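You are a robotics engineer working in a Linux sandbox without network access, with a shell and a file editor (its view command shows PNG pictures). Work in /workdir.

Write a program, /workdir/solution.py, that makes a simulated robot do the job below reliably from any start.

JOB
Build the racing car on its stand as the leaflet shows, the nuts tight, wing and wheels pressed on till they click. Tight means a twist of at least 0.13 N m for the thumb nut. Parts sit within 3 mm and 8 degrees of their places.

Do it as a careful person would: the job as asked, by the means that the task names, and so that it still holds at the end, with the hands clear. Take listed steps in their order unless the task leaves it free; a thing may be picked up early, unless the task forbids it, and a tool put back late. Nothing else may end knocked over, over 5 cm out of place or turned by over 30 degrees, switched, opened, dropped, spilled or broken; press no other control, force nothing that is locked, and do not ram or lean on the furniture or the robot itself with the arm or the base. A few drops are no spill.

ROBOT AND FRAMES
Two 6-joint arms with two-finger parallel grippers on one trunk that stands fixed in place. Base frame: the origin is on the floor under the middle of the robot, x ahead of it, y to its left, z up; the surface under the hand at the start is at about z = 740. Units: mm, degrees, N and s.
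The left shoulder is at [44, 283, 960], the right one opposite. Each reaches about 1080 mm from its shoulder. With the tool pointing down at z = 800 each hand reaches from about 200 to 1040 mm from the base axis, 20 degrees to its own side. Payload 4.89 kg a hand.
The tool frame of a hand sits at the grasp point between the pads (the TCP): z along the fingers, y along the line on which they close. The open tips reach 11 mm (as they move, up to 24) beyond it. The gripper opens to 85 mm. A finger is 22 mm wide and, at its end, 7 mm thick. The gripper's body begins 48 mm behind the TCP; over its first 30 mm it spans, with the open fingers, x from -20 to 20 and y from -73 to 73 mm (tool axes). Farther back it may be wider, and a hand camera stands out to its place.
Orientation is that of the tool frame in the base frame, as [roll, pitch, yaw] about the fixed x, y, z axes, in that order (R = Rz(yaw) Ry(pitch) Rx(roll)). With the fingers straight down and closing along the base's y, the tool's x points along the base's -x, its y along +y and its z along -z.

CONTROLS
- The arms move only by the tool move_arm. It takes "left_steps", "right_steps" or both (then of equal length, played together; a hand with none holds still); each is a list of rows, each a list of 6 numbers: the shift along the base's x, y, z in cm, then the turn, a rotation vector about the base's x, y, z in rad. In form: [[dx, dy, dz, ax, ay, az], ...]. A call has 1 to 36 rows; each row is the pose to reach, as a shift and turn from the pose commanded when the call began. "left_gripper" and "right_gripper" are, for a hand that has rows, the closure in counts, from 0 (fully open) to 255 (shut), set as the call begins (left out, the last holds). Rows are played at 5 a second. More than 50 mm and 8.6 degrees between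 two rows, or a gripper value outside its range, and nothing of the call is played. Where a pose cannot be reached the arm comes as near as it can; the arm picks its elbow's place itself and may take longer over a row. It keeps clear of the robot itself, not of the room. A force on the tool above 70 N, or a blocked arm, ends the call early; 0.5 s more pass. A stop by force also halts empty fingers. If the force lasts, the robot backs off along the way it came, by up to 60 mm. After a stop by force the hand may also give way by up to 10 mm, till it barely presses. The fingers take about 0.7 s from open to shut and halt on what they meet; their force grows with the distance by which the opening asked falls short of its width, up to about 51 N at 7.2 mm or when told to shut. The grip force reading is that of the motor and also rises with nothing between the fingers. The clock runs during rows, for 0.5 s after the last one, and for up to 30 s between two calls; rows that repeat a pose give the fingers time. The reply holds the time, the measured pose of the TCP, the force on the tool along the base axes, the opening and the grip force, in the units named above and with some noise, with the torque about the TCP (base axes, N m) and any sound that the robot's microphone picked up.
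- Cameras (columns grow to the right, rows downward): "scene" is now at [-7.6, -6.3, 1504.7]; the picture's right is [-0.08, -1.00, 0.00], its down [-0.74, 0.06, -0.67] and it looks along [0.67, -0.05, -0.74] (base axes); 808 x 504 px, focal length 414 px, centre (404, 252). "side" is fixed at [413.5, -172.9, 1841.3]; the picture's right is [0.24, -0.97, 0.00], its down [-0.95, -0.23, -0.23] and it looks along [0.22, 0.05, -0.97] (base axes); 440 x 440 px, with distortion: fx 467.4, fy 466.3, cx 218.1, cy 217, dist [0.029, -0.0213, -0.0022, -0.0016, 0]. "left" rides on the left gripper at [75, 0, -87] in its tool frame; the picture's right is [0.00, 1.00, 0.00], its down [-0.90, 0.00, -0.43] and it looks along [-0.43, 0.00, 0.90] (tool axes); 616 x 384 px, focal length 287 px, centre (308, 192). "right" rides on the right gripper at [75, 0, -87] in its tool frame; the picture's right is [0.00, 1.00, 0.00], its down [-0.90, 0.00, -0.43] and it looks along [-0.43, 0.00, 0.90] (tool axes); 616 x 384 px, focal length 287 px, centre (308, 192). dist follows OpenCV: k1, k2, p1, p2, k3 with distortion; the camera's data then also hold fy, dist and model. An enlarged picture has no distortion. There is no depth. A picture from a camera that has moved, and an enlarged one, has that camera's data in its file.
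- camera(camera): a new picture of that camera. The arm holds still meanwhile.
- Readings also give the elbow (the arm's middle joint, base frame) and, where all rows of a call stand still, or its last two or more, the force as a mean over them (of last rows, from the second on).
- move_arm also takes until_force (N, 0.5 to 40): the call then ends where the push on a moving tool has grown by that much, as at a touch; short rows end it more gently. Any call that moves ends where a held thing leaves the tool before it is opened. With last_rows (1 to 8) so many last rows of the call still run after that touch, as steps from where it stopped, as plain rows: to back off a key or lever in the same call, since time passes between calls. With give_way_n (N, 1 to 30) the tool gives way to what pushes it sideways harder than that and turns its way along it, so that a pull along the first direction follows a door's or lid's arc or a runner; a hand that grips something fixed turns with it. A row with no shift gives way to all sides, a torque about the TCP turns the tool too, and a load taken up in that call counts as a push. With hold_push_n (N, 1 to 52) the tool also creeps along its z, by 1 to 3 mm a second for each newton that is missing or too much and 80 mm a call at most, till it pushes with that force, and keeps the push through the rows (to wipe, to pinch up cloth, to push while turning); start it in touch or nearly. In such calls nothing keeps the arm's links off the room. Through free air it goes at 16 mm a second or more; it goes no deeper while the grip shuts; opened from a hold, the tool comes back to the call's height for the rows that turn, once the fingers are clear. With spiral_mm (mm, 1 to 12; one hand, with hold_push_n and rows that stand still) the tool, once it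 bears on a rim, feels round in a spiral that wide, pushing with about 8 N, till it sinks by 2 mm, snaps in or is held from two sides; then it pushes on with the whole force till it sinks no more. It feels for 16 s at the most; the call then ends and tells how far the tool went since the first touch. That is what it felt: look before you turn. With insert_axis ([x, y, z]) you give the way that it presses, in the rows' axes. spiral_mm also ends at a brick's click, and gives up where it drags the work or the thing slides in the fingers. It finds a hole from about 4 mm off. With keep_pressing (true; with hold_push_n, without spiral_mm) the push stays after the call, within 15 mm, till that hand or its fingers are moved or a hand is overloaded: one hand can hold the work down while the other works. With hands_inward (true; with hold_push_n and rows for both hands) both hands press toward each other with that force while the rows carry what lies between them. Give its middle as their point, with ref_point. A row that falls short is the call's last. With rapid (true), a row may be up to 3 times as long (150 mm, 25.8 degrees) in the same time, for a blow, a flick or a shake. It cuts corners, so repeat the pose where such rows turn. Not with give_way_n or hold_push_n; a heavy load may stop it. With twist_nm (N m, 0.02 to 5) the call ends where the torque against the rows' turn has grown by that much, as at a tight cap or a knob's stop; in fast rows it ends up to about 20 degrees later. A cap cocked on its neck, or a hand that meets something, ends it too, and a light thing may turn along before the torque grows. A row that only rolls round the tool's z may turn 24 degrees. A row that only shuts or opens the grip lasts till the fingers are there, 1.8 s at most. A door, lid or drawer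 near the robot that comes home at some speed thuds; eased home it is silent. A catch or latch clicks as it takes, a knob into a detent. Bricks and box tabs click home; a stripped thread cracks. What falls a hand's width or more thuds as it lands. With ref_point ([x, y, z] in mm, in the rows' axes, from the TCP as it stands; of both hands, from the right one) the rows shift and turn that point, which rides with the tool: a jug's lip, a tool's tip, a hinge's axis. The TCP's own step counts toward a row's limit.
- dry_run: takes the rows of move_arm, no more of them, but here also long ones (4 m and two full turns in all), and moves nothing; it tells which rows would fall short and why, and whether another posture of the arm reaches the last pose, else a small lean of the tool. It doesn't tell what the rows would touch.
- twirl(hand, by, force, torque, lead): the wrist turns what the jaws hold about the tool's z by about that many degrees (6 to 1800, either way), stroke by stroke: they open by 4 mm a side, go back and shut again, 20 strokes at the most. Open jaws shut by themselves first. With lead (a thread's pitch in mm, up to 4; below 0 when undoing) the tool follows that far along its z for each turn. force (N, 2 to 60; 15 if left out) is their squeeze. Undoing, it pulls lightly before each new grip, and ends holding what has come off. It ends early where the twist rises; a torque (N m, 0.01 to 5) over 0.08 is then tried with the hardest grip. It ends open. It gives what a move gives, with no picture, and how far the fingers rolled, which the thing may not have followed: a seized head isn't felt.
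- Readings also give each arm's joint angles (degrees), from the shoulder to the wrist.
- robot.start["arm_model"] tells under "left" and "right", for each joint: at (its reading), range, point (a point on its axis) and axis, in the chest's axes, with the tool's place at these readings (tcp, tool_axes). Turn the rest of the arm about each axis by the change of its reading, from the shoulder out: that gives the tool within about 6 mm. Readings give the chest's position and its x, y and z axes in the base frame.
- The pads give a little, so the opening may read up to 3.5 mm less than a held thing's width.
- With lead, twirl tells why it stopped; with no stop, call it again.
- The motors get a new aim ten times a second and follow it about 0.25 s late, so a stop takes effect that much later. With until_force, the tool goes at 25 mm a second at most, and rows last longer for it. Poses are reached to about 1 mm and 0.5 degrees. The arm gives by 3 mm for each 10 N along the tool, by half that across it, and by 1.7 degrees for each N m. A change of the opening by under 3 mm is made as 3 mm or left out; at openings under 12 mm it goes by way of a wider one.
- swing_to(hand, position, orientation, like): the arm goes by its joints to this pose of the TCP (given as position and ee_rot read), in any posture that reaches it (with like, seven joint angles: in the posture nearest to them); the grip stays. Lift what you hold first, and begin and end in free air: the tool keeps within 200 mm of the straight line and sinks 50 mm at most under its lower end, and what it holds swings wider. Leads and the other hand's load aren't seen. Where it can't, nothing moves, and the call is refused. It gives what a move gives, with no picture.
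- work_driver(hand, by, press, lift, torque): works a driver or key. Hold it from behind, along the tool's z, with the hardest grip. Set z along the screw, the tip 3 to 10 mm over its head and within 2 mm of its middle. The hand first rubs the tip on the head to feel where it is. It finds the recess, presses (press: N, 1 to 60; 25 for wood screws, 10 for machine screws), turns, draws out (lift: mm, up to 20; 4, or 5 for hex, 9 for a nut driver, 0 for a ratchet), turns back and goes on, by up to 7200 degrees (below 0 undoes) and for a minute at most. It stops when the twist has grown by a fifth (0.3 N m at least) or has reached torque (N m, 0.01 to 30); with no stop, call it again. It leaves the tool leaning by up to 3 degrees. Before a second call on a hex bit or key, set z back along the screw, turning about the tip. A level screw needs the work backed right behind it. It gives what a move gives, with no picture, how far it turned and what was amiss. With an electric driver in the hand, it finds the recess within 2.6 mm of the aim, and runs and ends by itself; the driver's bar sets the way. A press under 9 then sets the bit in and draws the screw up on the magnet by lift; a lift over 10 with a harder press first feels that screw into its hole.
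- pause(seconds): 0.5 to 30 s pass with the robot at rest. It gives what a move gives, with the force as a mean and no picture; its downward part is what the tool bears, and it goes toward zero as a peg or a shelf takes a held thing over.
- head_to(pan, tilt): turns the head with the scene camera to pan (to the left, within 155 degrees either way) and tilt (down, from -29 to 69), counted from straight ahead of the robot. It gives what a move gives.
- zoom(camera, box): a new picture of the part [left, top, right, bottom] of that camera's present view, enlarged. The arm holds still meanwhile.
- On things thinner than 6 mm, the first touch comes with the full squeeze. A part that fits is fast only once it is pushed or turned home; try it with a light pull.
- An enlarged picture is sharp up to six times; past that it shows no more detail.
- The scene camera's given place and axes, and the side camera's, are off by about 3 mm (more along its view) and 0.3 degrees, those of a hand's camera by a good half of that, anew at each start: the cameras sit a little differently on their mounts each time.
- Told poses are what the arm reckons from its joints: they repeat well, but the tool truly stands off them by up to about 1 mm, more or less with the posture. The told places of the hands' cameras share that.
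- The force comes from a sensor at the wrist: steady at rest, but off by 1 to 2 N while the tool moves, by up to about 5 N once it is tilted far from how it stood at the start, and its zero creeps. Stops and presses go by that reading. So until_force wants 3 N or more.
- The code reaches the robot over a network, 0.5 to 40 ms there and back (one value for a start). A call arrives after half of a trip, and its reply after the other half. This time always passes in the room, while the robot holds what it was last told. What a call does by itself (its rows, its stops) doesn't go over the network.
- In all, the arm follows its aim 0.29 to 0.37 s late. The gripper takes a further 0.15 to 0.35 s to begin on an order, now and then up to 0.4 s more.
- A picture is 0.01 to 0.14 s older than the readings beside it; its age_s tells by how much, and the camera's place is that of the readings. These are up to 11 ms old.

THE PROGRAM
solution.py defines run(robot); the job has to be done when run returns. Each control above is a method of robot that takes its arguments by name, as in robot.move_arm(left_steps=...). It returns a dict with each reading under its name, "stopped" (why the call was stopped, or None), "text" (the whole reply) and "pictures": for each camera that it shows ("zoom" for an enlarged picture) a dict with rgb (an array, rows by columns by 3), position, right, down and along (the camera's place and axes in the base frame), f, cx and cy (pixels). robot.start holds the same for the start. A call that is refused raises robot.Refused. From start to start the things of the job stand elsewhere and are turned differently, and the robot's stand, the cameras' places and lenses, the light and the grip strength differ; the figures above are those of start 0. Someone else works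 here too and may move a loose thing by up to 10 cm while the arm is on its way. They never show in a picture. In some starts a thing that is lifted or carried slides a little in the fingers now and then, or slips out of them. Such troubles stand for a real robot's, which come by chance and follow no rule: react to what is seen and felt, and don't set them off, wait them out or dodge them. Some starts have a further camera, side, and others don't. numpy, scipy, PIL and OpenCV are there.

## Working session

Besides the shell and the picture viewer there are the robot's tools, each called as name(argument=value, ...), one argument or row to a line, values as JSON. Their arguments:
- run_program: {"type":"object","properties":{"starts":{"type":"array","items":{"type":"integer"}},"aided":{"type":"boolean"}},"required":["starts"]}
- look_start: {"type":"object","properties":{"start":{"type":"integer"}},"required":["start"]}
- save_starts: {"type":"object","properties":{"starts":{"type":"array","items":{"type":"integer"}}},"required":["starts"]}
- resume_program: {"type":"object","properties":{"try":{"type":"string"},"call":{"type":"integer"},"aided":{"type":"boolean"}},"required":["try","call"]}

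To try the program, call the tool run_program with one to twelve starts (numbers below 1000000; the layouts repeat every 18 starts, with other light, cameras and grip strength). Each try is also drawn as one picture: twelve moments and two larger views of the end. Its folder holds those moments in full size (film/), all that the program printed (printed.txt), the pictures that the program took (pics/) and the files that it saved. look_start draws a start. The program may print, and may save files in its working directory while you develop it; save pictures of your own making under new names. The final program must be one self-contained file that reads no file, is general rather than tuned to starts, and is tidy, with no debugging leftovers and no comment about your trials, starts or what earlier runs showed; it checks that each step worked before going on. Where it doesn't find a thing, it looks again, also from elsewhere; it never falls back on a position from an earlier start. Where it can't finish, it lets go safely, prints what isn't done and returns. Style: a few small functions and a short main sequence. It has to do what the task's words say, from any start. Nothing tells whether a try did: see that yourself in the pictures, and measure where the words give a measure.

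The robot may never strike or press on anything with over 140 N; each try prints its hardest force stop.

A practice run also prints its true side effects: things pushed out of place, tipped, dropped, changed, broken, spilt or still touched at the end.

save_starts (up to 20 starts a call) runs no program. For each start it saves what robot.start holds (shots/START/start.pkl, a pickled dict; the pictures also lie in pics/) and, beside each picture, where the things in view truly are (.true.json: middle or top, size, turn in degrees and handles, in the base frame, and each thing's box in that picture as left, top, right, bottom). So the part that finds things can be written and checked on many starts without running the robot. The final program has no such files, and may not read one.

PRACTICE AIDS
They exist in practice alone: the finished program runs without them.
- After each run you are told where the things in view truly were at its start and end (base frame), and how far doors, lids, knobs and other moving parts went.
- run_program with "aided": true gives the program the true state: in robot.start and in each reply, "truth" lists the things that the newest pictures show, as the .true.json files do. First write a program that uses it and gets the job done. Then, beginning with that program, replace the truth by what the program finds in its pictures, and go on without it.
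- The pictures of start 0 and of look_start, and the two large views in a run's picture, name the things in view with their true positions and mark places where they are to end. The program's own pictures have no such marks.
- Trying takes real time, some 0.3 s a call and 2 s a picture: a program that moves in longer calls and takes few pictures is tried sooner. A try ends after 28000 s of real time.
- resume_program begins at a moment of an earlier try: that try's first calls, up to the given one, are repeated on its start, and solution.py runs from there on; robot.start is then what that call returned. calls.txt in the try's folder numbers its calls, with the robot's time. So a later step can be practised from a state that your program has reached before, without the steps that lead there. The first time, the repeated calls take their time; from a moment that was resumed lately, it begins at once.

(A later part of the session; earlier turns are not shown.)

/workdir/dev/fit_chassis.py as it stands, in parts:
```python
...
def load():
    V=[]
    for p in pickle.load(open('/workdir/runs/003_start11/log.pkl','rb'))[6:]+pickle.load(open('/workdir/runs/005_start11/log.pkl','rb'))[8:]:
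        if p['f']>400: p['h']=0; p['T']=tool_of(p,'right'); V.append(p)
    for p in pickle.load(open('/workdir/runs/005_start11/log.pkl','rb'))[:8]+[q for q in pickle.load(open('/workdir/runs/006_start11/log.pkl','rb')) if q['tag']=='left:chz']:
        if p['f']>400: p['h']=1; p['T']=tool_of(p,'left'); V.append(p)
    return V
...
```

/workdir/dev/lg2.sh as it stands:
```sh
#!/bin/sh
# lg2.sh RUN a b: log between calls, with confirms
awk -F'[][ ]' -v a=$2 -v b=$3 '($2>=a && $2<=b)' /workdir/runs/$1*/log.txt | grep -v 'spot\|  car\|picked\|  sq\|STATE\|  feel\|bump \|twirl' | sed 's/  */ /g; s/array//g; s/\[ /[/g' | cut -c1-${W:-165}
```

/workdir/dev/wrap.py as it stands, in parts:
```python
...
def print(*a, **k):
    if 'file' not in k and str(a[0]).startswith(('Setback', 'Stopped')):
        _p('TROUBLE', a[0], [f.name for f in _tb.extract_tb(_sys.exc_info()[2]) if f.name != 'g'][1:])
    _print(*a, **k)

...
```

```bash
cd /workdir; grep END runs/047*/log.txt; bash dev/lg2.sh 047_start58 0 400 | cut -c1-170
```

```text
runs/047_start54/log.txt:[860 1585s] END real 2337 cpu 76
runs/047_start55/log.txt:[955 1814s] END real 2392 cpu 105
runs/047_start56/log.txt:[2671 5362s] END real 5698 cpu 1150
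runs/047_start58/log.txt:[367 594s] END real 616 cpu 91
runs/047_start59/log.txt:[765 1471s] END real 2164 cpu 77
runs/047_start60/log.txt:[742 1470s] END real 2217 cpu 82
[32 45s] car [767. 60.6 740.7 -0. ] leaflet y -0.0 [([-0.44, -0.37, 2.36, -0.06, -0.19, 0.08]), ([0.91, -0.37, -1.45, -0.02, 0.05, 0. ])]
[40 82s] confirm aerial 0 True 0.65 v1 [755.7 -221.4 748. 10.1] moved [2.2 0.5] true-est [-0.7 -0.6 -0. ] yaw -128.0 tilt 0
[43 85s] confirm thumb nut 0 True 0.74 v1 [823.6 -235.8 740. 7.3] moved [2.4 2.7] true-est [-0.6 -0.2 -0.5] yaw -101.0 tilt 0
[46 89s] confirm thumb nut 0 True 0.77 v1 [474.1 -215.6 740. 0.5] moved [3.7 9.7] true-est [-0.1 -0.4 -0.5] yaw 57.0 tilt 0
[49 93s] confirm controller 0 True 0.71 v1 [781.1 -101. 740. 108. ] moved [1.2 1. ] true-est [-0.1 0. -0.4] yaw -162.0 tilt 0
[52 96s] confirm servo 0 True 0.77 v1 [655.2 -87.7 740. -22.6] moved [2.2 0.3] true-est [-0.5 0.5 0.4] yaw -112.0 tilt 0
[55 99s] confirm motor 0 True 0.87 v1 [731.6 -81.8 740.1 172.8] moved [1.7 0.6] true-est [0.4 -0.2 -0.1] yaw -97.0 tilt 0
[58 103s] confirm wing 0 True 0.74 v1 [898.3 -31.5 740. -4.6] moved [1.2 0.2] true-est [-0.3 -0.1 -0. ] yaw -95.0 tilt 0
[62 112s] confirm bumper 0 True 0.82 v1 [533.6 150.2 740. 57.5] moved [3.9 0.1] true-est [0.4 -0.2 -0.2] yaw -33.0 tilt 0
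[65 116s] confirm battery 0 True 0.85 v1 [867.1 179.2 740. -7. ] moved [1.4 0.1] true-est [-0.1 -0.2 0.1] yaw 83.0 tilt 0
[68 119s] confirm strap 0 True 0.83 v1 [684.2 187.9 740. 24.6] moved [2.8 0.2] true-est [-0.2 0.1 -0.2] yaw 114.0 tilt 0
[71 123s] confirm wheel 0 True 0.62 v1 [741.5 278.7 776. -1.3] moved [1.8 1.8] true-est [-0.5 0.3 0. ] yaw 180.0 tilt 90
[74 126s] confirm wheel 0 True 0.62 v1 [657.2 278.7 776. -0.9] moved [2.8 1.2] true-est [-0.2 1.3 0. ] yaw 180.0 tilt 90
[77 129s] confirm wheel 0 True 0.61 v1 [741. 347.6 776. 177.1] moved [3. 4.2] true-est [1. -0.6 0. ] yaw 0.0 tilt 90
[80 132s] confirm wheel 0 True 0.62 v1 [657.1 347.8 776. 177.2] moved [3.7 4. ] true-est [0.9 0.2 0. ] yaw 0.0 tilt 90
[98 168s] plan chassis aside ('left', 0, 0, ([-12. , -3.5, 44.5]), ([547., -39., 700., 90.])) 0.5s
[101 174s] last look chassis True 0.51 [0.2 0. ] true-est [-0.3 -0.6 0.3] yaw -90.0 tilt 0
[105 182s] ! move_arm ['stopped in row 4 (left hand): the held thing left the tool; the commanded pose is now the measured one']
[105 182s] TROUBLE Setback: the chassis slipped out of the fingers. ['clear_stand', 'set_aside', 'pick', 'draw_back', 'move', 'follow', 'check_load']
[112 191s] confirm chassis 0 True 0.62 v2 [763.9 56.5 741.8 -1.1] moved [4.9 1.1] true-est [-0.3 0.3 0.2] yaw -91.0 tilt 2
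[134 230s] plan chassis aside ('left', 0, 0, ([-12. , -3.5, 44.5]), ([547., -39., 700., 90.])) 0.2s
[137 235s] last look chassis True 0.51 [0.4 0.1] true-est [-0.6 0.5 0.2] yaw -91.0 tilt 2
[144 249s] hold 0.52 [0.06 -0.22 0.34 0.58 0.09 0.04]
[159 272s] confirm chassis 0 True 0.66 v2 [547.2 -40.2 700. 89.9] moved [0.8 0.1] true-est [-0.2 -0.3 1. ] yaw 0.0 tilt 0
[163 283s] confirm receiver 0 True 0.69 v1 [881. 77.1 740. -170.4] moved [1.1 0.1] true-est [0. -1.1 -0.2] yaw 99.0 tilt 0
[165 287s] plan wing aside ('left', 15, 15, ([0.9, 0. , 9.1]), ([527., 241., 740., 90.])) 0.9s
[168 294s] last look wing False 0.01 [3.5 2.1] true-est [-35.3 -74.1 -0. ] yaw -95.0 tilt 0
[168 294s] TROUBLE Setback: the wing is no longer where it was. ['clear_stand', '<genexpr>', 'set_aside', 'pick']
[172 304s] confirm aerial 0 True 0.67 v1 [755.3 -221.7 748. 10.2] moved [0.5 0. ] true-est [-0.3 -0.3 -0. ] yaw -128.0 tilt 0
[175 307s] confirm thumb nut 0 True 0.73 v1 [823.5 -235.7 740. 7.1] moved [0.2 0.2] true-est [-0.5 -0.3 -0.5] yaw -101.0 tilt 0
[178 311s] confirm thumb nut 0 True 0.77 v1 [473.9 -215.5 740. 0.6] moved [0.2 0.2] true-est [0.1 -0.5 -0.5] yaw 57.0 tilt 0
[181 315s] confirm controller 0 True 0.70 v1 [781.1 -101.2 740. 108.1] moved [0.2 0.1] true-est [-0.1 0.2 -0.4] yaw -162.0 tilt 0
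[184 318s] confirm servo 0 True 0.76 v1 [655.1 -87.4 740. -22.6] moved [0.3 0. ] true-est [-0.4 0.3 0.4] yaw -112.0 tilt 0
[187 321s] confirm motor 0 True 0.87 v1 [731.5 -81.7 740.1 172.8] moved [0.1 0. ] true-est [0.5 -0.3 -0.1] yaw -97.0 tilt 0
[197 339s] askew 0.35 [861.8 -87.9 747.9 -82.2 -7.1 -26.6] 9s
[197 339s] confirm wing 0 False 0.35 v3 [898.3 -31.5 740. -4.6] moved [0. 0.] true-est [-35.3 -74.1 -0. ] yaw -95.0 tilt 0
[200 354s] confirm receiver 0 True 0.70 v1 [881. 76.7 740. -170.5] moved [0.5 0. ] true-est [-0. -0.7 -0.2] yaw 99.0 tilt 0
[203 358s] confirm bumper 0 True 0.84 v1 [533.8 150.2 740. 57.4] moved [0.2 0.1] true-est [0.2 -0.2 -0.2] yaw -33.0 tilt 0
[206 362s] confirm battery 0 True 0.79 v1 [866.8 179.1 740. 172.9] moved [0.3 179.9] true-est [0.2 -0.1 0.1] yaw 83.0 tilt 0
[209 365s] confirm strap 0 True 0.85 v1 [684.1 187.6 740. 24.4] moved [0.3 0.2] true-est [-0.1 0.4 -0.2] yaw 114.0 tilt 0
[212 368s] confirm wheel 0 True 0.61 v1 [656.5 279.8 776. -2.5] moved [1.3 1.6] true-est [0.5 0.2 0. ] yaw 180.0 tilt 90
[215 371s] confirm wheel 0 True 0.61 v1 [741. 279.5 776. -2.4] moved [0.9 1.1] true-est [-0. -0.5 0. ] yaw 180.0 tilt 90
[218 374s] confirm wheel 0 True 0.61 v1 [741.4 348. 776. -177.3] moved [0.6 5.6] true-est [0.6 -1. 0. ] yaw 0.0 tilt 90
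[221 377s] confirm wheel 0 True 0.62 v1 [657.3 347.8 776. 179.4] moved [0.2 2.3] true-est [0.7 0.2 -0. ] yaw 0.0 tilt 90
[232 396s] confirm wing 0 True 0.75 v2 [862.6 -105.6 740. -5. ] moved [1.5 0.2] true-est [0.4 0.1 -0. ] yaw -95.0 tilt 0
[234 402s] plan receiver aside ('left', 0, 0, ([0. , 0. , 3.5]), ([567., 241., 740., 0.])) 0.5s
[237 408s] last look receiver True 0.69 [0.5 0. ] true-est [0.4 -0.4 -0.2] yaw 99.0 tilt 0
[244 424s] hold 0.63 [0.13 0.02 0.17 0. -0.06 0.02]
[254 440s] confirm receiver 0 True 0.66 v2 [567. 240.1 740. -0.4] moved [0.5 0.4] true-est [0. -0.1 -0.2] yaw -90.0 tilt 0
[254 440s] plan chassis seat None 0.0s
[254 440s] TROUBLE Setback: the chassis cannot be got at. ['seat_chassis']
[254 440s] plan chassis seat None 0.0s
[254 440s] TROUBLE Setback: the chassis cannot be got at. ['seat_chassis']
[258 448s] confirm aerial 0 True 0.68 v1 [755.2 -221.5 748. 10.2] moved [0.2 0.1] true-est [-0.2 -0.5 -0. ] yaw -128.0 tilt 0
[261 451s] confirm thumb nut 0 True 0.74 v1 [823.5 -235.7 740. 6.9] moved [0. 0.1] true-est [-0.5 -0.3 -0.5] yaw -101.0 tilt 0
[264 455s] confirm thumb nut 0 True 0.78 v1 [473.6 -215.5 740. 0.7] moved [0.3 0.1] true-est [0.4 -0.5 -0.5] yaw 57.0 tilt 0
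[270 464s] confirm wing 0 True 0.74 v2 [862.6 -105.4 740. -5. ] moved [0.2 0. ] true-est [0.4 -0.1 -0. ] yaw -95.0 tilt 0
[276 473s] confirm controller 0 True 0.70 v2 [781.1 -101. 740. 108.1] moved [0.2 0. ] true-est [-0.1 0. -0.4] yaw -162.0 tilt 0
[279 476s] confirm servo 0 True 0.76 v1 [655. -87.6 740. -22.6] moved [0.2 0. ] true-est [-0.3 0.5 0.4] yaw -112.0 tilt 0
[282 479s] confirm motor 0 True 0.87 v1 [731.6 -81.7 740.1 172.7] moved [0.1 0. ] true-est [0.4 -0.3 -0.1] yaw -97.0 tilt 0
[286 487s] confirm bumper 0 True 0.81 v1 [533.8 150.5 740. 57.5] moved [0.3 0.1] true-est [0.2 -0.5 -0.2] yaw -33.0 tilt 0
[289 491s] confirm battery 0 True 0.85 v1 [866.8 178.9 740. 173. ] moved [0.3 0.1] true-est [0.2 0.1 0.1] yaw 83.0 tilt 0
[292 495s] confirm strap 0 True 0.83 v1 [683.7 188. 740. 24.6] moved [0.5 0.1] true-est [0.3 0. -0.2] yaw 114.0 tilt 0
[298 502s] confirm receiver 0 True 0.71 v2 [566.8 239.9 740. -0.2] moved [0.3 0.2] true-est [0.2 0.1 -0.2] yaw -90.0 tilt 0
[301 506s] confirm wheel 0 True 0.62 v1 [740.9 278.5 776. -0.2] moved [1. 2.3] true-est [0.1 0.5 0. ] yaw 180.0 tilt 90
[304 509s] confirm wheel 0 True 0.61 v1 [656.7 279.7 776. -1.1] moved [0.2 1.4] true-est [0.3 0.3 0. ] yaw 180.0 tilt 90
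[307 512s] confirm wheel 0 True 0.61 v1 [657.2 347.8 776. -177.6] moved [0.1 3. ] true-est [0.8 0.2 -0. ] yaw 0.0 tilt 90
[310 516s] confirm wheel 0 True 0.62 v1 [741.3 347.6 776. 177.2] moved [0.4 5.6] true-est [0.7 -0.6 0. ] yaw 0.0 tilt 90
[310 516s] plan chassis seat None 0.0s
[310 516s] TROUBLE Setback: the chassis cannot be got at. ['seat_chassis']
[310 516s] plan chassis seat None 0.0s
[310 516s] TROUBLE Setback: the chassis cannot be got at. ['seat_chassis']
[310 516s] plan chassis seat None 0.0s
[310 516s] TROUBLE Setback: the chassis cannot be got at. ['seat_chassis']
[314 523s] confirm aerial 0 True 0.64 v1 [755.5 -221.8 748. 10.4] moved [0.4 0.1] true-est [-0.5 -0.2 -0. ] yaw -128.0 tilt 0
[317 526s] confirm thumb nut 0 True 0.73 v1 [823.8 -235.8 740. 7.1] moved [0.3 0.1] true-est [-0.8 -0.2 -0.5] yaw -101.0 tilt 0
[320 530s] confirm thumb nut 0 True 0.77 v1 [473.7 -215.5 740. 0.6] moved [0.1 0.1] true-est [0.3 -0.5 -0.5] yaw 57.0 tilt 0
[326 539s] confirm wing 0 True 0.77 v2 [862.7 -105.4 740. -5. ] moved [0. 0.] true-est [0.4 -0.1 -0. ] yaw -95.0 tilt 0
[332 548s] confirm controller 0 True 0.70 v2 [781. -100.9 740. 108. ] moved [0.1 0.1] true-est [0. -0.1 -0.4] yaw -162.0 tilt 0
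[335 551s] confirm servo 0 True 0.77 v1 [655.2 -87.5 740. -22.6] moved [0.2 0.1] true-est [-0.5 0.3 0.4] yaw -112.0 tilt 0
[338 554s] confirm motor 0 True 0.87 v1 [731.7 -81.6 740.1 172.8] moved [0.2 0.1] true-est [0.3 -0.4 -0.1] yaw -97.0 tilt 0
[342 562s] confirm bumper 0 True 0.79 v1 [533.7 150.4 740. 57.6] moved [0.1 0. ] true-est [0.3 -0.4 -0.2] yaw -33.0 tilt 0
[345 566s] confirm battery 0 True 0.85 v1 [867. 179.1 740. 173. ] moved [0.3 0. ] true-est [0. -0.1 0.1] yaw 83.0 tilt 0
[348 570s] confirm strap 0 True 0.83 v1 [684.3 188.2 740. 24.6] moved [0.6 0. ] true-est [-0.3 -0.2 -0.2] yaw 114.0 tilt 0
[354 577s] confirm receiver 0 True 0.61 v2 [566.8 240.2 740. -0.3] moved [0.3 0.1] true-est [0.2 -0.2 -0.2] yaw -90.0 tilt 0
[357 582s] confirm wheel 0 True 0.62 v1 [740.9 279.6 776. -1. ] moved [1.1 0.8] true-est [0.1 -0.6 0. ] yaw 180.0 tilt 90
[360 584s] confirm wheel 0 True 0.60 v1 [656.9 279.8 776. -1. ] moved [0.2 0. ] true-est [0.1 0.2 0. ] yaw 180.0 tilt 90
[363 588s] confirm wheel 0 True 0.61 v1 [741.4 347.7 776. -177.1] moved [0.1 5.8] true-est [0.6 -0.7 0. ] yaw 0.0 tilt 90
[366 590s] confirm wheel 0 True 0.61 v1 [657.3 348. 776. 179.4] moved [0.2 3. ] true-est [0.7 0. -0. ] yaw 0.0 tilt 90
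[366 590s] plan chassis seat None 0.0s
[366 590s] TROUBLE Setback: the chassis cannot be got at. ['seat_chassis']
[366 590s] plan chassis seat None 0.0s
[366 590s] TROUBLE Setback: the chassis cannot be got at. ['seat_chassis']
[366 590s] plan chassis seat None 0.0s
[366 590s] TROUBLE Setback: the chassis cannot be got at. ['seat_chassis']
[366 590s] TROUBLE Stopped because the chassis cannot be got at. Not done: controller, receiver, servo, motor, battery, strap, thumb nut, thumb nut, aerial, wing, bu
[367 594s] END real 616 cpu 91
```

```bash
cd /workdir; grep -n 'STATE\|TROUBLE' runs/047_start56/log.txt | cut -c1-150 | head -30; awk -F'[][ ]' '($2>=640 && $2<=1130)' runs/047_start56/log.txt | grep -v 'spot\|twirl' | sed 's/  */ /g; s/array//g; s/\[ /[/g' | cut -c1-150 | awk '/  left|  car|  hold/{c++} {print}' | head -10
```

```text
70:[236 401s] STATE 0
79:[255 431s] STATE 1
88:[277 466s] STATE 2
97:[298 499s] STATE 3
106:[319 532s] STATE 4
115:[341 566s] STATE 5
124:[362 595s] STATE 6
137:[388 798s] STATE 7
153:[431 1019s] STATE 8
157:[438 1033s] TROUBLE Setback: the aerial slipped out of the fingers. ['fit', 'fetch', 'pick', 'draw_back', 'move', 'follow', 'check_load']
256:[728 1361s] TROUBLE Setback: the aerial does not go in. ['fit', 'insert']
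258:[731 1368s] TROUBLE Setback: the aerial slipped out of the fingers. ['recover', 'put_down', 'travel', 'follow', 'check_load']
353:[1012 1676s] TROUBLE Setback: the aerial does not go in. ['fit', 'insert']
383:[1102 1807s] STATE 9
387:[1109 1825s] TROUBLE Setback: the wing slipped out of the fingers. ['fit', 'fetch', 'pick', 'draw_back', 'move', 'follow', 'check_load']
403:[1164 1906s] STATE 10
414:[1192 1949s] TROUBLE Setback: the bumper does not sit in its place. ['fit']
485:[1376 2365s] TROUBLE Setback: the bumper cannot be found. ['fit', 'fetch', 'search']
571:[1608 2884s] TROUBLE Setback: the bumper cannot be found. ['fit', 'fetch', 'search']
648:[1818 3389s] TROUBLE Setback: the bumper cannot be found. ['fit', 'fetch', 'search']
726:[2026 3882s] TROUBLE Setback: the bumper cannot be found. ['fit', 'fetch', 'search']
794:[2207 4282s] TROUBLE Setback: the bumper cannot be found. ['fit', 'fetch', 'search']
883:[2444 4843s] TROUBLE Setback: the bumper cannot be found. ['fit', 'fetch', 'search']
966:[2670 5355s] TROUBLE Setback: the bumper cannot be found. ['fit', 'fetch', 'search']
967:[2670 5355s] TROUBLE Stopped because the bumper cannot be found. Not done: bumper, wheel, wheel, wheel, wheel. ['persist']
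[640 1273s] left 15.08 [-1.56 0.98 0. ]
[644 1275s] hold 0.69 [-0.05 0.02 0.03 -0.02 0.04 0.02]
[644 1275s] car right [-1.39 -0.25 -0.31 0.28 0.03 0.63] 0.63
[649 1282s] left 15.55 [1.63 0.76 0. ]
[653 1284s] hold 0.69 [-0.01 0.01 0.02 0.01 0.02 -0.02]
[653 1284s] car right [-1.27 -0.2 -0.09 0.29 0.02 0.56] 0.65
[658 1291s] left 14.93 [-1.27 -0.69 0. ]
[662 1293s] hold 0.68 [0.04 -0.07 -0.03 0.07 0.02 -0.07]
[662 1293s] car right [-1.18 -0.12 -0.28 0.29 0.01 0.6 ] 0.65
[664 1296s] left 15.2 [-1.32 -0.67 0. ]
```

```bash
cd /workdir; awk -F'[][ ]' '($2>=425 && $2<=560) || ($2>=1012 && $2<=1215)' runs/047_start56/log.txt | grep -v 'spot\|twirl' | sed 's/  */ /g; s/array//g; s/\[ /[/g' | cut -c1-150
```

```text
[425 1009s] car right [-1.1 -0.27 0.12 0.04 -0.02 0.35] 0.60
[431 1019s] SEAT thumb nut True 9 0.63 [0.3 0.2 0.5 1.2 0. 0.6] true-est [0.4 -0.1 -0.5] yaw -115.0 tilt 0
[431 1019s] STATE 8
[431 1019s] plan aerial seat ('right', 0, 0, ([0., 0., 95.]), ([685., -77., 784., 15.])) 0.9s
[434 1025s] last look aerial True 0.62 [0.1 0.7] true-est [-0.3 0.1 0. ] yaw -117.0 tilt 0
[438 1033s] ! move_arm ['stopped in row 4 (right hand): the held thing left the tool; the commanded pose is now the measured one']
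[438 1033s] TROUBLE Setback: the aerial slipped out of the fingers. ['fit', 'fetch', 'pick', 'draw_back', 'move', 'follow', 'check_load']
[448 1050s] askew 0.28 [621.2 -297.6 737.5 -7.2 11.7 -31.8] 7s
[448 1050s] confirm aerial 0 False 0.28 v3 [603.6 -258.6 759.6 -3.7] moved [0. 0.] true-est [10.2 -70.3 -75.6] yaw -25.0 tilt 92
[459 1071s] confirm aerial 92 True 0.61 v2 [632.5 -272.3 745.8 -17.9] moved [2.4 0.4] true-est [-0. 0.4 -0.2] yaw -25.0 tilt 92
[459 1071s] plan aerial seat ('right', 47, 45, ([-4.2, 0. , 21.3]), ([685., -77., 784., 60.])) 5.6s
[462 1085s] last look aerial True 0.53 [0.7 0.1] true-est [0.6 0.7 -0.2] yaw -25.0 tilt 92
[466 1093s] picked aerial 9.6
[470 1101s] hold 0.70 [-3.69 -0.14 5.33 0.07 5.27 -0.04]
[470 1101s] car right [-1.29 -0.56 -0.39 0.06 -0.04 0.49] 0.59
[475 1108s] left 15.37 [-0.24 0.35 0. ]
[479 1110s] hold 0.70 [-0.1 0.1 0.06 -0.06 0.04 0.05]
[479 1110s] car right [-1.23 -0.5 -0.32 0.1 -0.03 0.48] 0.65
[484 1116s] left 15.26 [-0.32 0.58 0. ]
[488 1119s] hold 0.71 [-0.04 -0.07 0.02 0.04 0.03 -0.04]
[488 1119s] car right [-1.17 -0.46 -0.28 0.13 -0.03 0.47] 0.65
[493 1126s] left 15.36 [-0.18 -0.3 0. ]
[497 1128s] hold 0.71 [0. 0.06 0.03 -0.03 0.07 0.02]
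[497 1128s] car right [-1.15 -0.52 -0.19 0.15 -0.01 0.4 ] 0.63
[502 1134s] left 15.16 [-1.02 0.56 0. ]
[506 1137s] hold 0.71 [-0.06 0.05 0.04 -0.05 0.04 0.05]
[506 1137s] car right [-1.3 -0.46 -0.23 0.17 -0.01 0.56] 0.62
[511 1144s] left 15.23 [-0.05 1.58 0. ]
[515 1146s] hold 0.69 [-0.1 0.03 0.07 -0.05 0.05 0.05]
[515 1146s] car right [-1.37 -0.54 -0.37 0.18 0.01 0.51] 0.63
[520 1153s] left 15.32 [-1.1 -0.48 0. ]
[524 1155s] hold 0.71 [-0.03 0.01 0.04 -0. 0.12 -0. ]
[524 1155s] car right [-1.21 -0.43 -0.19 0.19 0.02 0.49] 0.63
[529 1162s] left 15.02 [-1.01 1.25 0. ]
[533 1164s] hold 0.68 [-0.06 -0. 0.06 0.02 0.03 -0.02]
[533 1164s] car right [-1.38 -0.68 -0.18 0.2 0.02 0.6 ] 0.62
[535 1167s] left 15.22 [0.37 0.59 0. ]
[539 1170s] hold 0.69 [-0.07 0.04 0.05 -0.06 -0.03 0.06]
[539 1170s] car right [-1.33 -0.55 -0.03 0.22 0. 0.55] 0.61
[542 1174s] left 14.99 [-1.02 -0.29 0. ]
[546 1177s] hold 0.69 [-0.01 -0.03 0.02 0.02 0.03 -0.02]
[546 1177s] car right [-1.35 -0.38 -0.24 0.24 0. 0.57] 0.66
[551 1183s] left 15.31 [-0.14 0.78 0. ]
[555 1186s] hold 0.70 [-0.02 -0.06 0.04 0.09 0.01 -0.09]
[555 1186s] car right [-1.29 -0.51 -0.26 0.26 0. 0.49] 0.62
[560 1192s] left 15.53 [0.05 -0.96 0. ]
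[1012 1676s] TROUBLE Setback: the aerial does not go in. ['fit', 'insert']
[1017 1686s] hold 0.61 [-0.09 -0.08 -0.04 0.09 -0.06 -0.09]
[1019 1689s] feel False goal-pose [-0.87 -0.34 -0.27] F [0.5 2. -0.2]
[1028 1708s] confirm aerial 92 True 0.51 v2 [455.9 -99.4 745.8 -89.4] moved [1.1 90. ] true-est [0.1 2. -0.2] yaw -89.0 tilt 92
[1028 1708s] plan aerial seat ('right', 47, 45, ([-4.2, -0. , 21.3]), ([686., -76., 784., 61.])) 9.3s
[1031 1723s] last look aerial True 0.56 [2.9 0.1] true-est [-0.6 -0.7 -0.2] yaw -89.0 tilt 92
[1035 1731s] picked aerial 9.6
[1039 1738s] hold 0.49 [-0.27 -0.47 -0.09 -0.18 -0.85 -0.23]
[1039 1738s] car right [-1.21 -0.09 -0.01 0.29 0.03 0.76] 0.65
[1044 1745s] left 12.78 [0.71 -0.03 0. ]
[1048 1748s] hold 0.48 [-0.2 -0.12 -0.08 0.1 -0.2 0.09]
[1048 1748s] car right [-1.22 -0.18 -0.2 0.26 0.1 0.72] 0.64
[1053 1754s] left 14.08 [0.71 -0.43 0. ]
[1057 1757s] hold 0.50 [0.02 -0.02 -0.08 0.06 0. 0.06]
[1057 1757s] car right [-1.17 -0.25 -0.02 0.24 0.15 0.72] 0.63
[1062 1763s] left 13.76 [0.99 -0.34 0. ]
[1066 1766s] hold 0.48 [0.18 0.09 -0.08 -0.01 0.13 0. ]
[1066 1766s] car right [-1.13 -0.08 0.01 0.22 0.19 0.8 ] 0.65
[1070 1772s] left 12.67 [0.03 0.47 0. ]
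[1074 1774s] hold 0.48 [0.03 0.05 -0.05 0.02 -0. 0.02]
[1074 1774s] car right [-1.18 -0.15 0.03 0.2 0.22 0.85] 0.63
[1079 1781s] left 13.28 [0.6 0.91 0. ]
[1083 1784s] hold 0.50 [0.06 -0.05 -0.03 0.08 0.05 0.06]
[1083 1784s] car right [-1.15 -0.23 0.25 0.19 0.23 0.82] 0.64
[1088 1790s] left 12.88 [0.33 0.26 0. ]
[1092 1793s] hold 0.50 [-0.03 -0.06 -0.05 0.05 -0.05 0.04]
[1092 1793s] car right [-1.2 -0.43 -0.05 0.17 0.26 0.84] 0.65
[1097 1802s] left -0.7 [0.41 0.71 0. ]
[1102 1807s] car right [-1.15 -0.16 -0.11 0.15 0.25 0.78] 0.66
[1102 1807s] SEAT aerial True 3 0.60 [-0.1 0. 1.3 -0.1 0.2 -0. ] true-est [0.3 0.3 -0.2] yaw 136.0 tilt 0
[1102 1807s] STATE 9
[1102 1807s] plan wing seat ('right', 0, 0, ([0. , 0. , 6.5]), ([740., -38., 830., 1.])) 0.5s
[1105 1816s] last look wing True 0.72 [0.3 0.1] true-est [-0.1 -0.2 -0.1] yaw 0.0 tilt 0
[1109 1825s] ! move_arm ['stopped in row 4 (right hand): the held thing left the tool; the commanded pose is now the measured one']
[1109 1825s] TROUBLE Setback: the wing slipped out of the fingers. ['fit', 'fetch', 'pick', 'draw_back', 'move', 'follow', 'check_load']
[1116 1834s] confirm wing 0 True 0.79 v2 [610.8 -181.6 740. 90.5] moved [6.4 0.3] true-est [0.2 -0.4 -0.1] yaw 1.0 tilt 0
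[1116 1834s] plan wing seat ('right', 0, 0, ([0. , 0. , 6.5]), ([740., -38., 830., 1.])) 0.2s
[1119 1841s] last look wing True 0.72 [0.2 0.1] true-est [0.2 -0.6 -0.1] yaw 1.0 tilt 0
[1123 1849s] picked wing 10.0
[1127 1855s] hold 0.62 [0.27 -0.07 -0.02 -0.11 -0.98 0.04]
[1127 1855s] car right [-0.8 -0.1 0.42 0.14 0.26 0.74] 0.62
[1132 1863s] left 1.83 [-0.03 0.28 0. ]
[1136 1873s] feel False goal-pose [-0.84 -0.23 -0.4 ] F [0.1 -0.9 0. ]
[1139 1877s] sq r [741.3 -38.1 862.8] F[-1.05 -0.01 3.66] l [520.1 -39.2 832.1] F[-1.61 1.95 4.57]
[1143 1882s] sq r [740.7 -38.1 862.2] F[-2.13 -1.04 12.97] l [520. -39.2 832. ] F[-0.01 2.81 12.45]
[1148 1888s] sq r [740.7 -38.2 862. ] F[-1.98 0.03 27.61] l [519.9 -39.2 831.7] F[-0.39 1.65 26.47]
[1151 1892s] ! move_arm ['heard: snap']
[1151 1892s] sq r [740.4 -38.4 861.2] F[-1.09 -1.16 34.53] l [519.9 -39.1 831.6] F[-2.41 2.95 37.07]
[1164 1906s] car right [-1.6 -0.04 0.4 0.11 0.23 0.66] 0.61
[1164 1906s] SEAT wing True 3 0.49 [0. 0. -0.4 -0.2 -1.1 0.1] true-est [0.4 -0.4 -0.5] yaw -89.0 tilt 0
[1164 1906s] STATE 10
[1164 1906s] plan bumper seat ('right', 0, 0, ([-0. , -43.5, 9.5]), ([487., -41., 785., 1.])) 0.2s
[1168 1916s] last look bumper True 0.91 [0.4 0.3] true-est [0. 0.4 -0.2] yaw -180.0 tilt 0
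[1172 1924s] picked bumper 20.0
[1176 1930s] hold 0.79 [0.08 -0. -0.11 0. 0.49 0.04]
[1176 1930s] car right [-1.88 -0.23 0.23 0.1 0.24 0.44] 0.64
[1181 1937s] left 16.25 [-0.32 0.05 0. ]
[1186 1941s] car right [-0.02 -0.05 0.02 0.07 0.23 0.8 ] 0.68
[1186 1941s] bump 306 0.31 [0.69 -0.8 -0.19]
[1187 1944s] JUMP [493.0, -47.0, 794.0] [614.0, -40.0, 810.0]
[1192 1949s] SEAT bumper False 9 0.50 [3.2 0.6 3.1 1.9 -0.8 0.3] true-est [4. -5.3 1.6] yaw 91.0 tilt 2
[1192 1949s] TROUBLE Setback: the bumper does not sit in its place. ['fit']
[1206 1969s] askew 0.54 [406.7 316.9 748.8 -89.2 89.5 53.7] 3s
[1206 1969s] confirm bumper 0 False 0.54 v3 [405.8 319.3 740. 90.1] moved [0. 0.] true-est [87.2 -366.3 45.8] yaw 91.0 tilt 2
[1215 1995s] askew 0.43 [398.4 313.1 748.1 -82.3 -49.3 -47.5] 4s
[1215 1995s] confirm bumper 90 False 0.43 v3 [359.9 352.1 750. 55.5] moved [0. 0.] true-est [124.9 -399.1 44. ] yaw 91.0 tilt 2
```

```bash
cd /workdir; grep -n 'thumb nut\|feel' runs/047_start55/log.txt | grep -v spot | sed 's/  */ /g; s/array//g; s/\[ /[/g' | cut -c1-170 | head -70; echo; grep -B4 -A4 'missed' runs/047_start59/log.txt | grep -v spot | sed 's/  */ /g; s/array//g; s/\[ /[/g' | cut -c1-170
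```

```text
17:[52 91s] confirm thumb nut 0 True 0.78 v1 [685.9 -115.5 740. 9.8] moved [0.7 0.3] true-est [1.1 0.5 -0.5] yaw 106.0 tilt 0
21:[64 110s] confirm thumb nut 0 True 0.72 v1 [541.3 47.2 740. 1.5] moved [1.4 1.6] true-est [-0.3 0.8 -0.5] yaw 21.0 tilt 0
34:[99 162s] feel True goal-pose [-0.18 0.18 -1.01] F [0.2 -0.7 -2.7]
40:[126 206s] feel True goal-pose [-0. 0.18 -1.5 ] F [0.2 -0.2 1.4]
46:[149 251s] feel True goal-pose [-0.32 -0.62 -1.58] F [-0.4 0.3 1.6]
52:[171 289s] feel True goal-pose [-0.37 0.02 -1.36] F [-1. -0.5 1.1]
58:[197 338s] feel True goal-pose [-0.6 -0.39 -1.39] F [-0.8 0.2 0.6]
60:[207 354s] plan thumb nut aside ('left', 0, 0, ([0. , 0. , 3.5]), ([377., -170., 740., -45.])) 1.1s
61:[210 360s] last look thumb nut True 0.61 [0.4 1.7] true-est [-0.3 0.4 -0.5] yaw 21.0 tilt 0
62:[212 365s] feel True goal-pose [-0.37 -0.28 -3.74] F [1.1 0.2 0.3]
63:[213 367s] TROUBLE Setback: the fingers missed the thumb nut. ['clear_stand', '<genexpr>', 'set_aside', 'pick']
64:[220 376s] confirm thumb nut 0 True 0.68 v2 [541.4 47.8 740. -0.8] moved [0.2 0.6] true-est [-0.4 0.2 -0.5] yaw 21.0 tilt 0
65:[226 380s] plan thumb nut aside ('left', 0, 0, ([0. , 0. , 3.5]), ([377., -170., 740., -45.])) 0.9s
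66:[229 386s] last look thumb nut True 0.60 [0.1 1.2] true-est [-0.4 0.4 -0.5] yaw 21.0 tilt 0
67:[231 391s] feel True goal-pose [-0.17 -0.38 -3.84] F [0.4 0.3 1. ]
68:[232 393s] TROUBLE Setback: the fingers missed the thumb nut. ['clear_stand', '<genexpr>', 'set_aside', 'pick']
74:[258 432s] confirm thumb nut 0 True 0.72 v2 [686.4 -115.6 740. 10.8] moved [0.5 1. ] true-est [0.6 0.6 -0.4] yaw 106.0 tilt 0
77:[276 459s] confirm thumb nut 0 True 0.66 v2 [541. 46.9 740. -0.8] moved [0.8 1.1] true-est [0. 1.1 -0.4] yaw 21.0 tilt 0
84:[307 495s] plan thumb nut aside ('left', 0, 0, ([0. , 0. , 3.5]), ([377., -170., 740., -45.])) 1.0s
85:[310 501s] last look thumb nut True 0.60 [0.9 1.3] true-est [-0.5 0.4 -0.4] yaw 21.0 tilt 0
86:[312 506s] feel True goal-pose [-0.17 -0.07 -3.74] F [0.4 -0.2 1.3]
87:[313 508s] TROUBLE Setback: the fingers missed the thumb nut. ['clear_stand', '<genexpr>', 'set_aside', 'pick']
88:[320 517s] confirm thumb nut 0 True 0.67 v2 [541.5 47.8 740. -1.1] moved [0.1 1. ] true-est [-0.5 0.2 -0.5] yaw 21.0 tilt 0
89:[326 521s] plan thumb nut aside ('left', 0, 0, ([0. , 0. , 3.5]), ([377., -170., 740., -45.])) 1.0s
90:[329 527s] last look thumb nut True 0.60 [0.2 0.9] true-est [-0.5 0.4 -0.5] yaw 21.0 tilt 0
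91:[331 532s] feel True goal-pose [-0.25 -0.13 -3.84] F [0. 0.5 0.7]
92:[332 534s] TROUBLE Setback: the fingers missed the thumb nut. ['clear_stand', '<genexpr>', 'set_aside', 'pick']
93:[339 542s] confirm thumb nut 0 True 0.68 v2 [541.5 47.6 740. 0.7] moved [0.1 2.8] true-est [-0.5 0.4 -0.5] yaw 21.0 tilt 0
94:[345 547s] plan thumb nut aside ('left', 0, 0, ([0. , 0. , 3.5]), ([377., -170., 740., -45.])) 0.9s
95:[348 553s] last look thumb nut True 0.62 [0. 1.7] true-est [-0.5 0.4 -0.5] yaw 21.0 tilt 0
96:[350 558s] feel True goal-pose [0.2 -0.55 -3.94] F [0.5 -0.2 0.9]
97:[351 559s] TROUBLE Setback: the fingers missed the thumb nut. ['clear_stand', '<genexpr>', 'set_aside', 'pick']
103:[377 599s] confirm thumb nut 0 True 0.69 v2 [686.4 -115.5 740. 11.6] moved [0.1 0.8] true-est [0.6 0.5 -0.4] yaw 106.0 tilt 0
106:[395 625s] confirm thumb nut 0 True 0.64 v2 [540.9 47.1 740. 0.4] moved [0.8 1.5] true-est [0.1 0.9 -0.4] yaw 21.0 tilt 0
114:[426 668s] plan thumb nut aside ('left', 0, 0, ([0. , 0. , 3.5]), ([397., -170., 740., -45.])) 0.9s
115:[429 674s] last look thumb nut True 0.62 [1. 1.5] true-est [-0.5 0.1 -0.4] yaw 21.0 tilt 0
116:[433 683s] picked thumb nut 18.4
118:[438 690s] feel True goal-pose [-0.03 -0.32 -1.57] F [0.7 -1. 0.2]
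119:[447 706s] confirm thumb nut 0 True 0.68 v2 [396.7 -170.3 740. 10.4] moved [0.2 55.4] true-est [-0.7 0.3 -0.4] yaw -23.0 tilt 0
182:[595 941s] plan thumb nut seat ('right', 0, 0, ([0. , 0. , 3.5]), ([544., 34., 809., 30.])) 1.1s
183:[599 952s] last look thumb nut True 0.63 [0.2 2.6] true-est [0.7 0.4 -0.4] yaw 106.0 tilt 0
184:[603 960s] picked thumb nut 18.0
193:[624 1150s] SEAT thumb nut True 3 0.57 [-0.2 0.2 1.5 0.3 -1.2 0.2] true-est [0.3 0.3 0.5] yaw 127.0 tilt 0
195:[624 1150s] plan thumb nut seat ('right', 0, 0, ([0. , 0. , 3.5]), ([663., 34., 808., 30.])) 1.0s
196:[627 1155s] last look thumb nut True 0.63 [0.8 0.8] true-est [-0. 0.7 -0.4] yaw -23.0 tilt 0
197:[631 1164s] picked thumb nut 18.0
206:[652 1354s] SEAT thumb nut True 3 0.51 [-0.7 -0. 2.3 -0.5 -1.1 -0.3] true-est [0.5 0.6 0.4] yaw -28.0 tilt 0
223:[693 1419s] feel False goal-pose [0.19 0.05 0.31] F [0.1 -1. 0.7]
250:[767 1530s] feel True goal-pose [0.47 -0.08 -1.33] F [0. -0.4 1.3]
264:[813 1600s] feel False goal-pose [-0.5 0.25 -0.77] F [-2.2 0. 2.1]
286:[861 1672s] feel True goal-pose [0.42 -0.71 -1.26] F [0.7 0. 0.7]
301:[906 1740s] feel False goal-pose [-0.16 0.05 -0.6 ] F [-2.2 -0.9 2.7]

[99 160s] feel True goal-pose [0.27 -0.22 -1.89] F [0.3 0. -2.6]
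[112 176s] confirm chassis 0 True 0.74 v2 [367.5 50.1 700. -90. ] moved [0.2 0. ] true-est [-0.5 0.4 1. ] yaw -180.0 tilt 0
[114 181s] plan thumb nut aside ('right', 0, 0, ([0. , 0. , 3.5]), ([508., 70., 740., 30.])) 1.0s
[117 188s] last look thumb nut True 0.66 [0.5 2.9] true-est [-0.6 0.3 -0.5] yaw -168.0 tilt 0
[121 197s] TROUBLE Setback: the fingers missed the thumb nut. ['clear_stand', '<genexpr>', 'set_aside', 'pick']
[128 206s] askew 0.03 [816.7 -56.9 718.6 -0.1 54.8 -0.7] 6s
[128 206s] confirm thumb nut 0 False 0.03 v2 [780.6 -47.3 740. 5.8] moved [0. 0.] true-est [-24.6 -96.7 -0.5] yaw -171.0 tilt 0
[139 226s] confirm thumb nut 0 True 0.67 v2 [756.3 -144.6 740. 3.8] moved [2.1 3.6] true-est [-0.3 0.6 -0.5] yaw -171.0 tilt 0
```

```bash
cd /workdir/dev; cat calls.py jumps.py | head -40; cat > tcalls.py <<'E'
"""tcalls.py RUN a b side name...: calls with truth"""
import sys,pickle,glob,numpy as np
L=pickle.load(open(glob.glob(f'/workdir/runs/{sys.argv[1]}*/log.pkl')[0],'rb')); s=sys.argv[4]
for n in range(int(sys.argv[2]),int(sys.argv[3])+1):
    name,a,r=L[n]
    T=[(t['name'].split()[-1],[int(x) for x in t['centre']],int(t['yaw']),t.get('tilt')) for t in r.get('truth') or [] if any(w in t['name'] for w in sys.argv[5:])]
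    print(n,name[:4],r.get('t'),len(a.get(s+'_steps',[])),a.get(s+'_gripper'),r.get(s+'_position'),r.get(s+'_contact_force'),r.get(s+'_opening'),r.get('heard') or '',(r.get('stopped') or '')[:30],T)
E
python3 tcalls.py 047_start56 1172 1190 right bumper chassis; python3 tcalls.py 047_start56 466 480 right aerial chassis;  python3 tcalls.py 047_start56 1035 1046 right aerial
```

```text
"""calls.py RUN a b: the logged calls"""
import sys,pickle,glob,numpy as np
np.set_printoptions(suppress=True,linewidth=200,precision=2)
L=pickle.load(open(glob.glob(f'/workdir/runs/{sys.argv[1]}*/log.pkl')[0],'rb'))
for n in range(int(sys.argv[2]),min(len(L),int(sys.argv[3])+1)):
    name,a,r=L[n]
    if name in('camera','zoom'): continue
    sides=[s for s in('left','right') if s+'_steps' in a or a.get('hand')==s] or sys.argv[4:]
    print(n,name,r.get('t'),{k:(len(v),np.round(v[-1],2).tolist()) if 'steps' in k else v for k,v in a.items()},r['stopped'] or '')
    for s in sides: print('     ',s[0],r[s+'_position'],r[s+'_ee_rot'],'F',r.get(s+'_mean force',r[s+'_contact_force']),'T',r[s+'_wrist_torque'],'w',r[s+'_opening'],'j7',r[s+'_joint angles'][6])
"""jumps.py RUN..: things whose truth jumps while no hand is near"""
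import pickle,numpy as np,sys,glob
for run in sys.argv[1:]:
  for f in sorted(glob.glob(f'/workdir/runs/{run}*/log.pkl')):
    L=pickle.load(open(f,'rb')); last={}; hands=None; print(f)
    for n,(name,a,r) in enumerate(L):
        prev=hands
        if r.get('left_position') is not None: hands=np.array([r['left_position'],r['right_position']])
        now={}
        for t in r.get('truth') or []: now.setdefault(t['name'],[]).append(np.array(t['centre']))
            if k in last and len(v)==len(last[k][0]) and prev is not None and last[k][1]==n-1:
                for c in v:
                    d=[np.linalg.norm(c-o) for o in last[k][0]]; o=last[k][0][int(np.argmin(d))]
                    if min(d)>3.5 and min(np.linalg.norm(prev-o,axis=1).min(),np.linalg.norm(hands-c,axis=1).min())>48 and 'wheel' not in k and 'nut' not in k and (o[2]<770 or 'bumper' in k) and 'aerial' not in k:
                        print('  ',n,r.get('t'),k,o,'->',c,'hands',np.linalg.norm(prev-o,axis=1).round(),np.linalg.norm(hands-o,axis=1).round(),[x for x in a if 'steps' in x or 'grip' in x],r.get('heard') or '')
            last[k]=(v,n)
1172 move 1924.1 4 None [418.7, -219.0, 829.6] [-0.4, -0.1, -0.2] 20.0   [('bumper', [375, -219, 803], -180, 0)]
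1173 move 1928.6 19 None [488.3, -84.7, 854.9] [-0.6, 0.0, 0.6] 20.0   [('bumper', [488, -41, 829], 91, 0), ('chassis', [612, -40, 810], -89, 0)]
1174 paus 1929.6 0 None [488.3, -84.8, 855.0] [-0.4, -0.1, 0.6] 20.0   [('bumper', [488, -41, 829], 91, 0), ('chassis', [612, -40, 810], -89, 0)]
1175 came None 0 None None None None   [('bumper', [488, -41, 829], 91, 0), ('chassis', [612, -40, 810], -89, 0)]
1176 zoom None 0 None None None None   [('bumper', [488, -41, 829], 91, 0), ('chassis', [612, -40, 810], -89, 0)]
1177 move 1931.2 3 None [486.9, -84.9, 844.7] [-0.5, 0.4, 0.3] 20.0   [('bumper', [487, -41, 818], 90, 0), ('chassis', [612, -40, 810], -89, 0)]
1178 move 1932.2 2 None [488.1, -84.9, 844.8] [-0.5, 0.0, 0.3] 20.0   [('bumper', [488, -41, 818], 90, 0), ('chassis', [612, -40, 810], -89, 0)]
1179 move 1933.2 2 None [488.2, -83.9, 844.7] [-0.2, -0.3, 0.0] 20.0   [('bumper', [488, -40, 818], 90, 0), ('chassis', [612, -40, 810], -89, 0)]
1180 move 1934.3 2 None [487.4, -84.5, 843.8] [-0.7, 0.1, 0.4] 20.0   [('bumper', [487, -41, 817], 90, 0), ('chassis', [612, -40, 810], -89, 0)]
1181 move 1936.8 9 None [487.3, -84.4, 835.2] [-1.1, 0.1, 0.4] 20.0   [('bumper', [487, -41, 809], 90, 0), ('chassis', [612, -40, 810], -89, 0)]
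1182 move 1938.8 5 183 [487.2, -84.5, 835.2] [-0.8, -0.4, 0.3] 23.6   [('bumper', [491, -47, 794], 103, 1), ('chassis', [614, -40, 810], -89, 0)]
1183 move 1940.3 4 None [487.3, -84.4, 890.1] [-0.9, 0.4, -0.6] 23.6   [('bumper', [490, -46, 794], 102, 3), ('chassis', [614, -40, 810], -89, 0)]
1184 paus 1941.3 0 None [487.3, -84.4, 890.0] [-0.8, 0.3, -0.6] 23.6   [('bumper', [493, -47, 794], 91, 2), ('chassis', [614, -40, 810], -89, 0)]
1185 came None 0 None None None None   [('bumper', [493, -47, 794], 91, 2), ('chassis', [614, -40, 810], -89, 0)]
1186 zoom None 0 None None None None   [('bumper', [493, -47, 794], 91, 2), ('chassis', [614, -40, 810], -89, 0)]
1187 move 1944.3 10 0 [453.9, -22.6, 917.9] [-0.8, -0.6, -0.4] 85.2   [('bumper', [493, -47, 794], 91, 2), ('chassis', [614, -40, 810], -89, 0)]
1188 paus 1945.3 0 None [453.9, -22.6, 917.9] [-0.5, -0.5, -0.5] 85.2   [('bumper', [493, -47, 794], 91, 2), ('chassis', [614, -40, 810], -89, 0)]
1189 zoom None 0 None None None None   [('bumper', [493, -47, 794], 91, 2), ('chassis', [614, -40, 810], -89, 0)]
1190 move 1948.1 10 0 [427.4, -75.5, 903.7] [-1.1, -0.1, -0.6] 85.2   [('bumper', [493, -47, 794], 91, 2), ('chassis', [614, -40, 810], -89, 0)]
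466 move 1093.2 4 None [619.6, -309.9, 821.7] [-1.2, -1.9, -1.5] 9.6   [('tube', [613, -329, 800], -24, 92), ('block', [604, -258, 751], -117, 0)]
467 move 1099.8 29 None [674.3, -95.3, 849.8] [-1.2, -1.6, -0.5] 9.6   [('tube', [685, -77, 871], -134, 0), ('chassis', [613, -40, 810], -90, 0)]
468 paus 1100.8 0 None [674.3, -95.2, 850.0] [-1.4, -1.6, -0.8] 9.6   [('tube', [685, -77, 871], -135, 0), ('chassis', [613, -40, 810], -90, 0)]
469 came None 0 None None None None   [('tube', [685, -77, 871], -135, 0), ('chassis', [613, -40, 810], -90, 0)]
470 zoom None 0 None None None None   [('tube', [685, -77, 871], -135, 0), ('chassis', [613, -40, 810], -90, 0)]
471 move 1102.5 4 None [669.9, -101.9, 839.7] [-0.9, -1.4, -0.8] 9.6   [('tube', [680, -85, 862], -135, 5), ('chassis', [613, -40, 810], -90, 0)]
472 move 1103.6 2 None [670.7, -102.1, 839.4] [-1.7, -1.6, -1.3] 9.6   [('tube', [681, -85, 862], -135, 5), ('chassis', [613, -40, 810], -90, 0)]
473 move 1104.6 2 None [670.7, -102.1, 839.4] [-1.6, -1.5, -1.1] 9.6   [('tube', [681, -85, 862], -135, 5), ('chassis', [613, -40, 810], -90, 0)]
474 move 1105.7 2 None [670.7, -102.1, 839.4] [-1.8, -1.6, -1.0] 9.6   [('tube', [681, -85, 862], -135, 5), ('chassis', [613, -40, 810], -90, 0)]
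475 move 1107.5 19 None [670.0, -102.0, 836.4] [-1.5, -1.4, -0.5] 9.6  stopped in row 6 (right hand): [('tube', [680, -85, 859], -135, 5), ('chassis', [613, -40, 810], -90, 0)]
476 move 1108.9 4 None [670.0, -102.0, 844.9] [-1.3, -1.4, -1.7] 9.6   [('tube', [680, -85, 868], -135, 5), ('chassis', [613, -40, 810], -90, 0)]
477 paus 1109.9 0 None [670.1, -102.0, 845.0] [-1.2, -1.4, -1.7] 9.6   [('tube', [680, -85, 868], -135, 5), ('chassis', [613, -40, 810], -90, 0)]
478 came None 0 None None None None   [('tube', [680, -85, 868], -135, 5), ('chassis', [613, -40, 810], -90, 0)]
479 zoom None 0 None None None None   [('tube', [680, -85, 868], -135, 5), ('chassis', [613, -40, 810], -90, 0)]
480 move 1111.5 3 None [670.1, -101.9, 839.2] [-1.4, -2.0, -0.6] 9.6   [('tube', [680, -85, 862], -135, 5), ('chassis', [613, -40, 810], -90, 0)]
1035 move 1731.4 4 None [417.2, -96.6, 821.6] [-1.4, -0.2, -2.8] 9.6   [('tube', [396, -98, 799], -88, 92)]
1036 move 1737.1 25 None [675.5, -95.0, 850.2] [-1.1, -1.5, -1.1] 9.6   [('tube', [686, -76, 872], 136, 1)]
1037 paus 1738.1 0 None [675.5, -95.0, 850.3] [-1.3, -1.7, -0.9] 9.6   [('tube', [686, -76, 872], 136, 1)]
1038 came None 0 None None None None   [('tube', [686, -76, 872], 136, 1)]
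1039 zoom None 0 None None None None   [('tube', [686, -76, 872], 136, 1)]
1040 move 1739.7 3 None [675.3, -95.4, 841.1] [-1.3, -1.8, -0.6] 9.6   [('tube', [686, -77, 863], 136, 1)]
1041 move 1740.7 2 None [674.2, -96.1, 840.3] [-1.1, -1.9, -0.6] 9.6   [('tube', [685, -78, 862], 136, 1)]
1042 move 1741.8 2 None [675.3, -96.0, 840.3] [-1.1, -1.7, -1.2] 9.6   [('tube', [686, -78, 862], 136, 1)]
1043 move 1742.8 2 None [675.5, -94.9, 841.3] [-1.0, -1.3, -1.2] 9.6   [('tube', [686, -77, 863], 136, 1)]
1044 move 1745.0 20 None [675.4, -95.1, 834.9] [-1.7, -1.7, -0.9] 9.6  stopped in row 8 (right hand): [('tube', [686, -77, 857], 136, 1)]
1045 move 1746.4 4 None [675.4, -94.9, 846.3] [-1.6, -1.6, -1.9] 9.6   [('tube', [686, -77, 868], 136, 1)]
1046 paus 1747.5 0 None [675.4, -94.9, 846.2] [-1.7, -1.8, -1.8] 9.6   [('tube', [686, -77, 868], 136, 1)]
```

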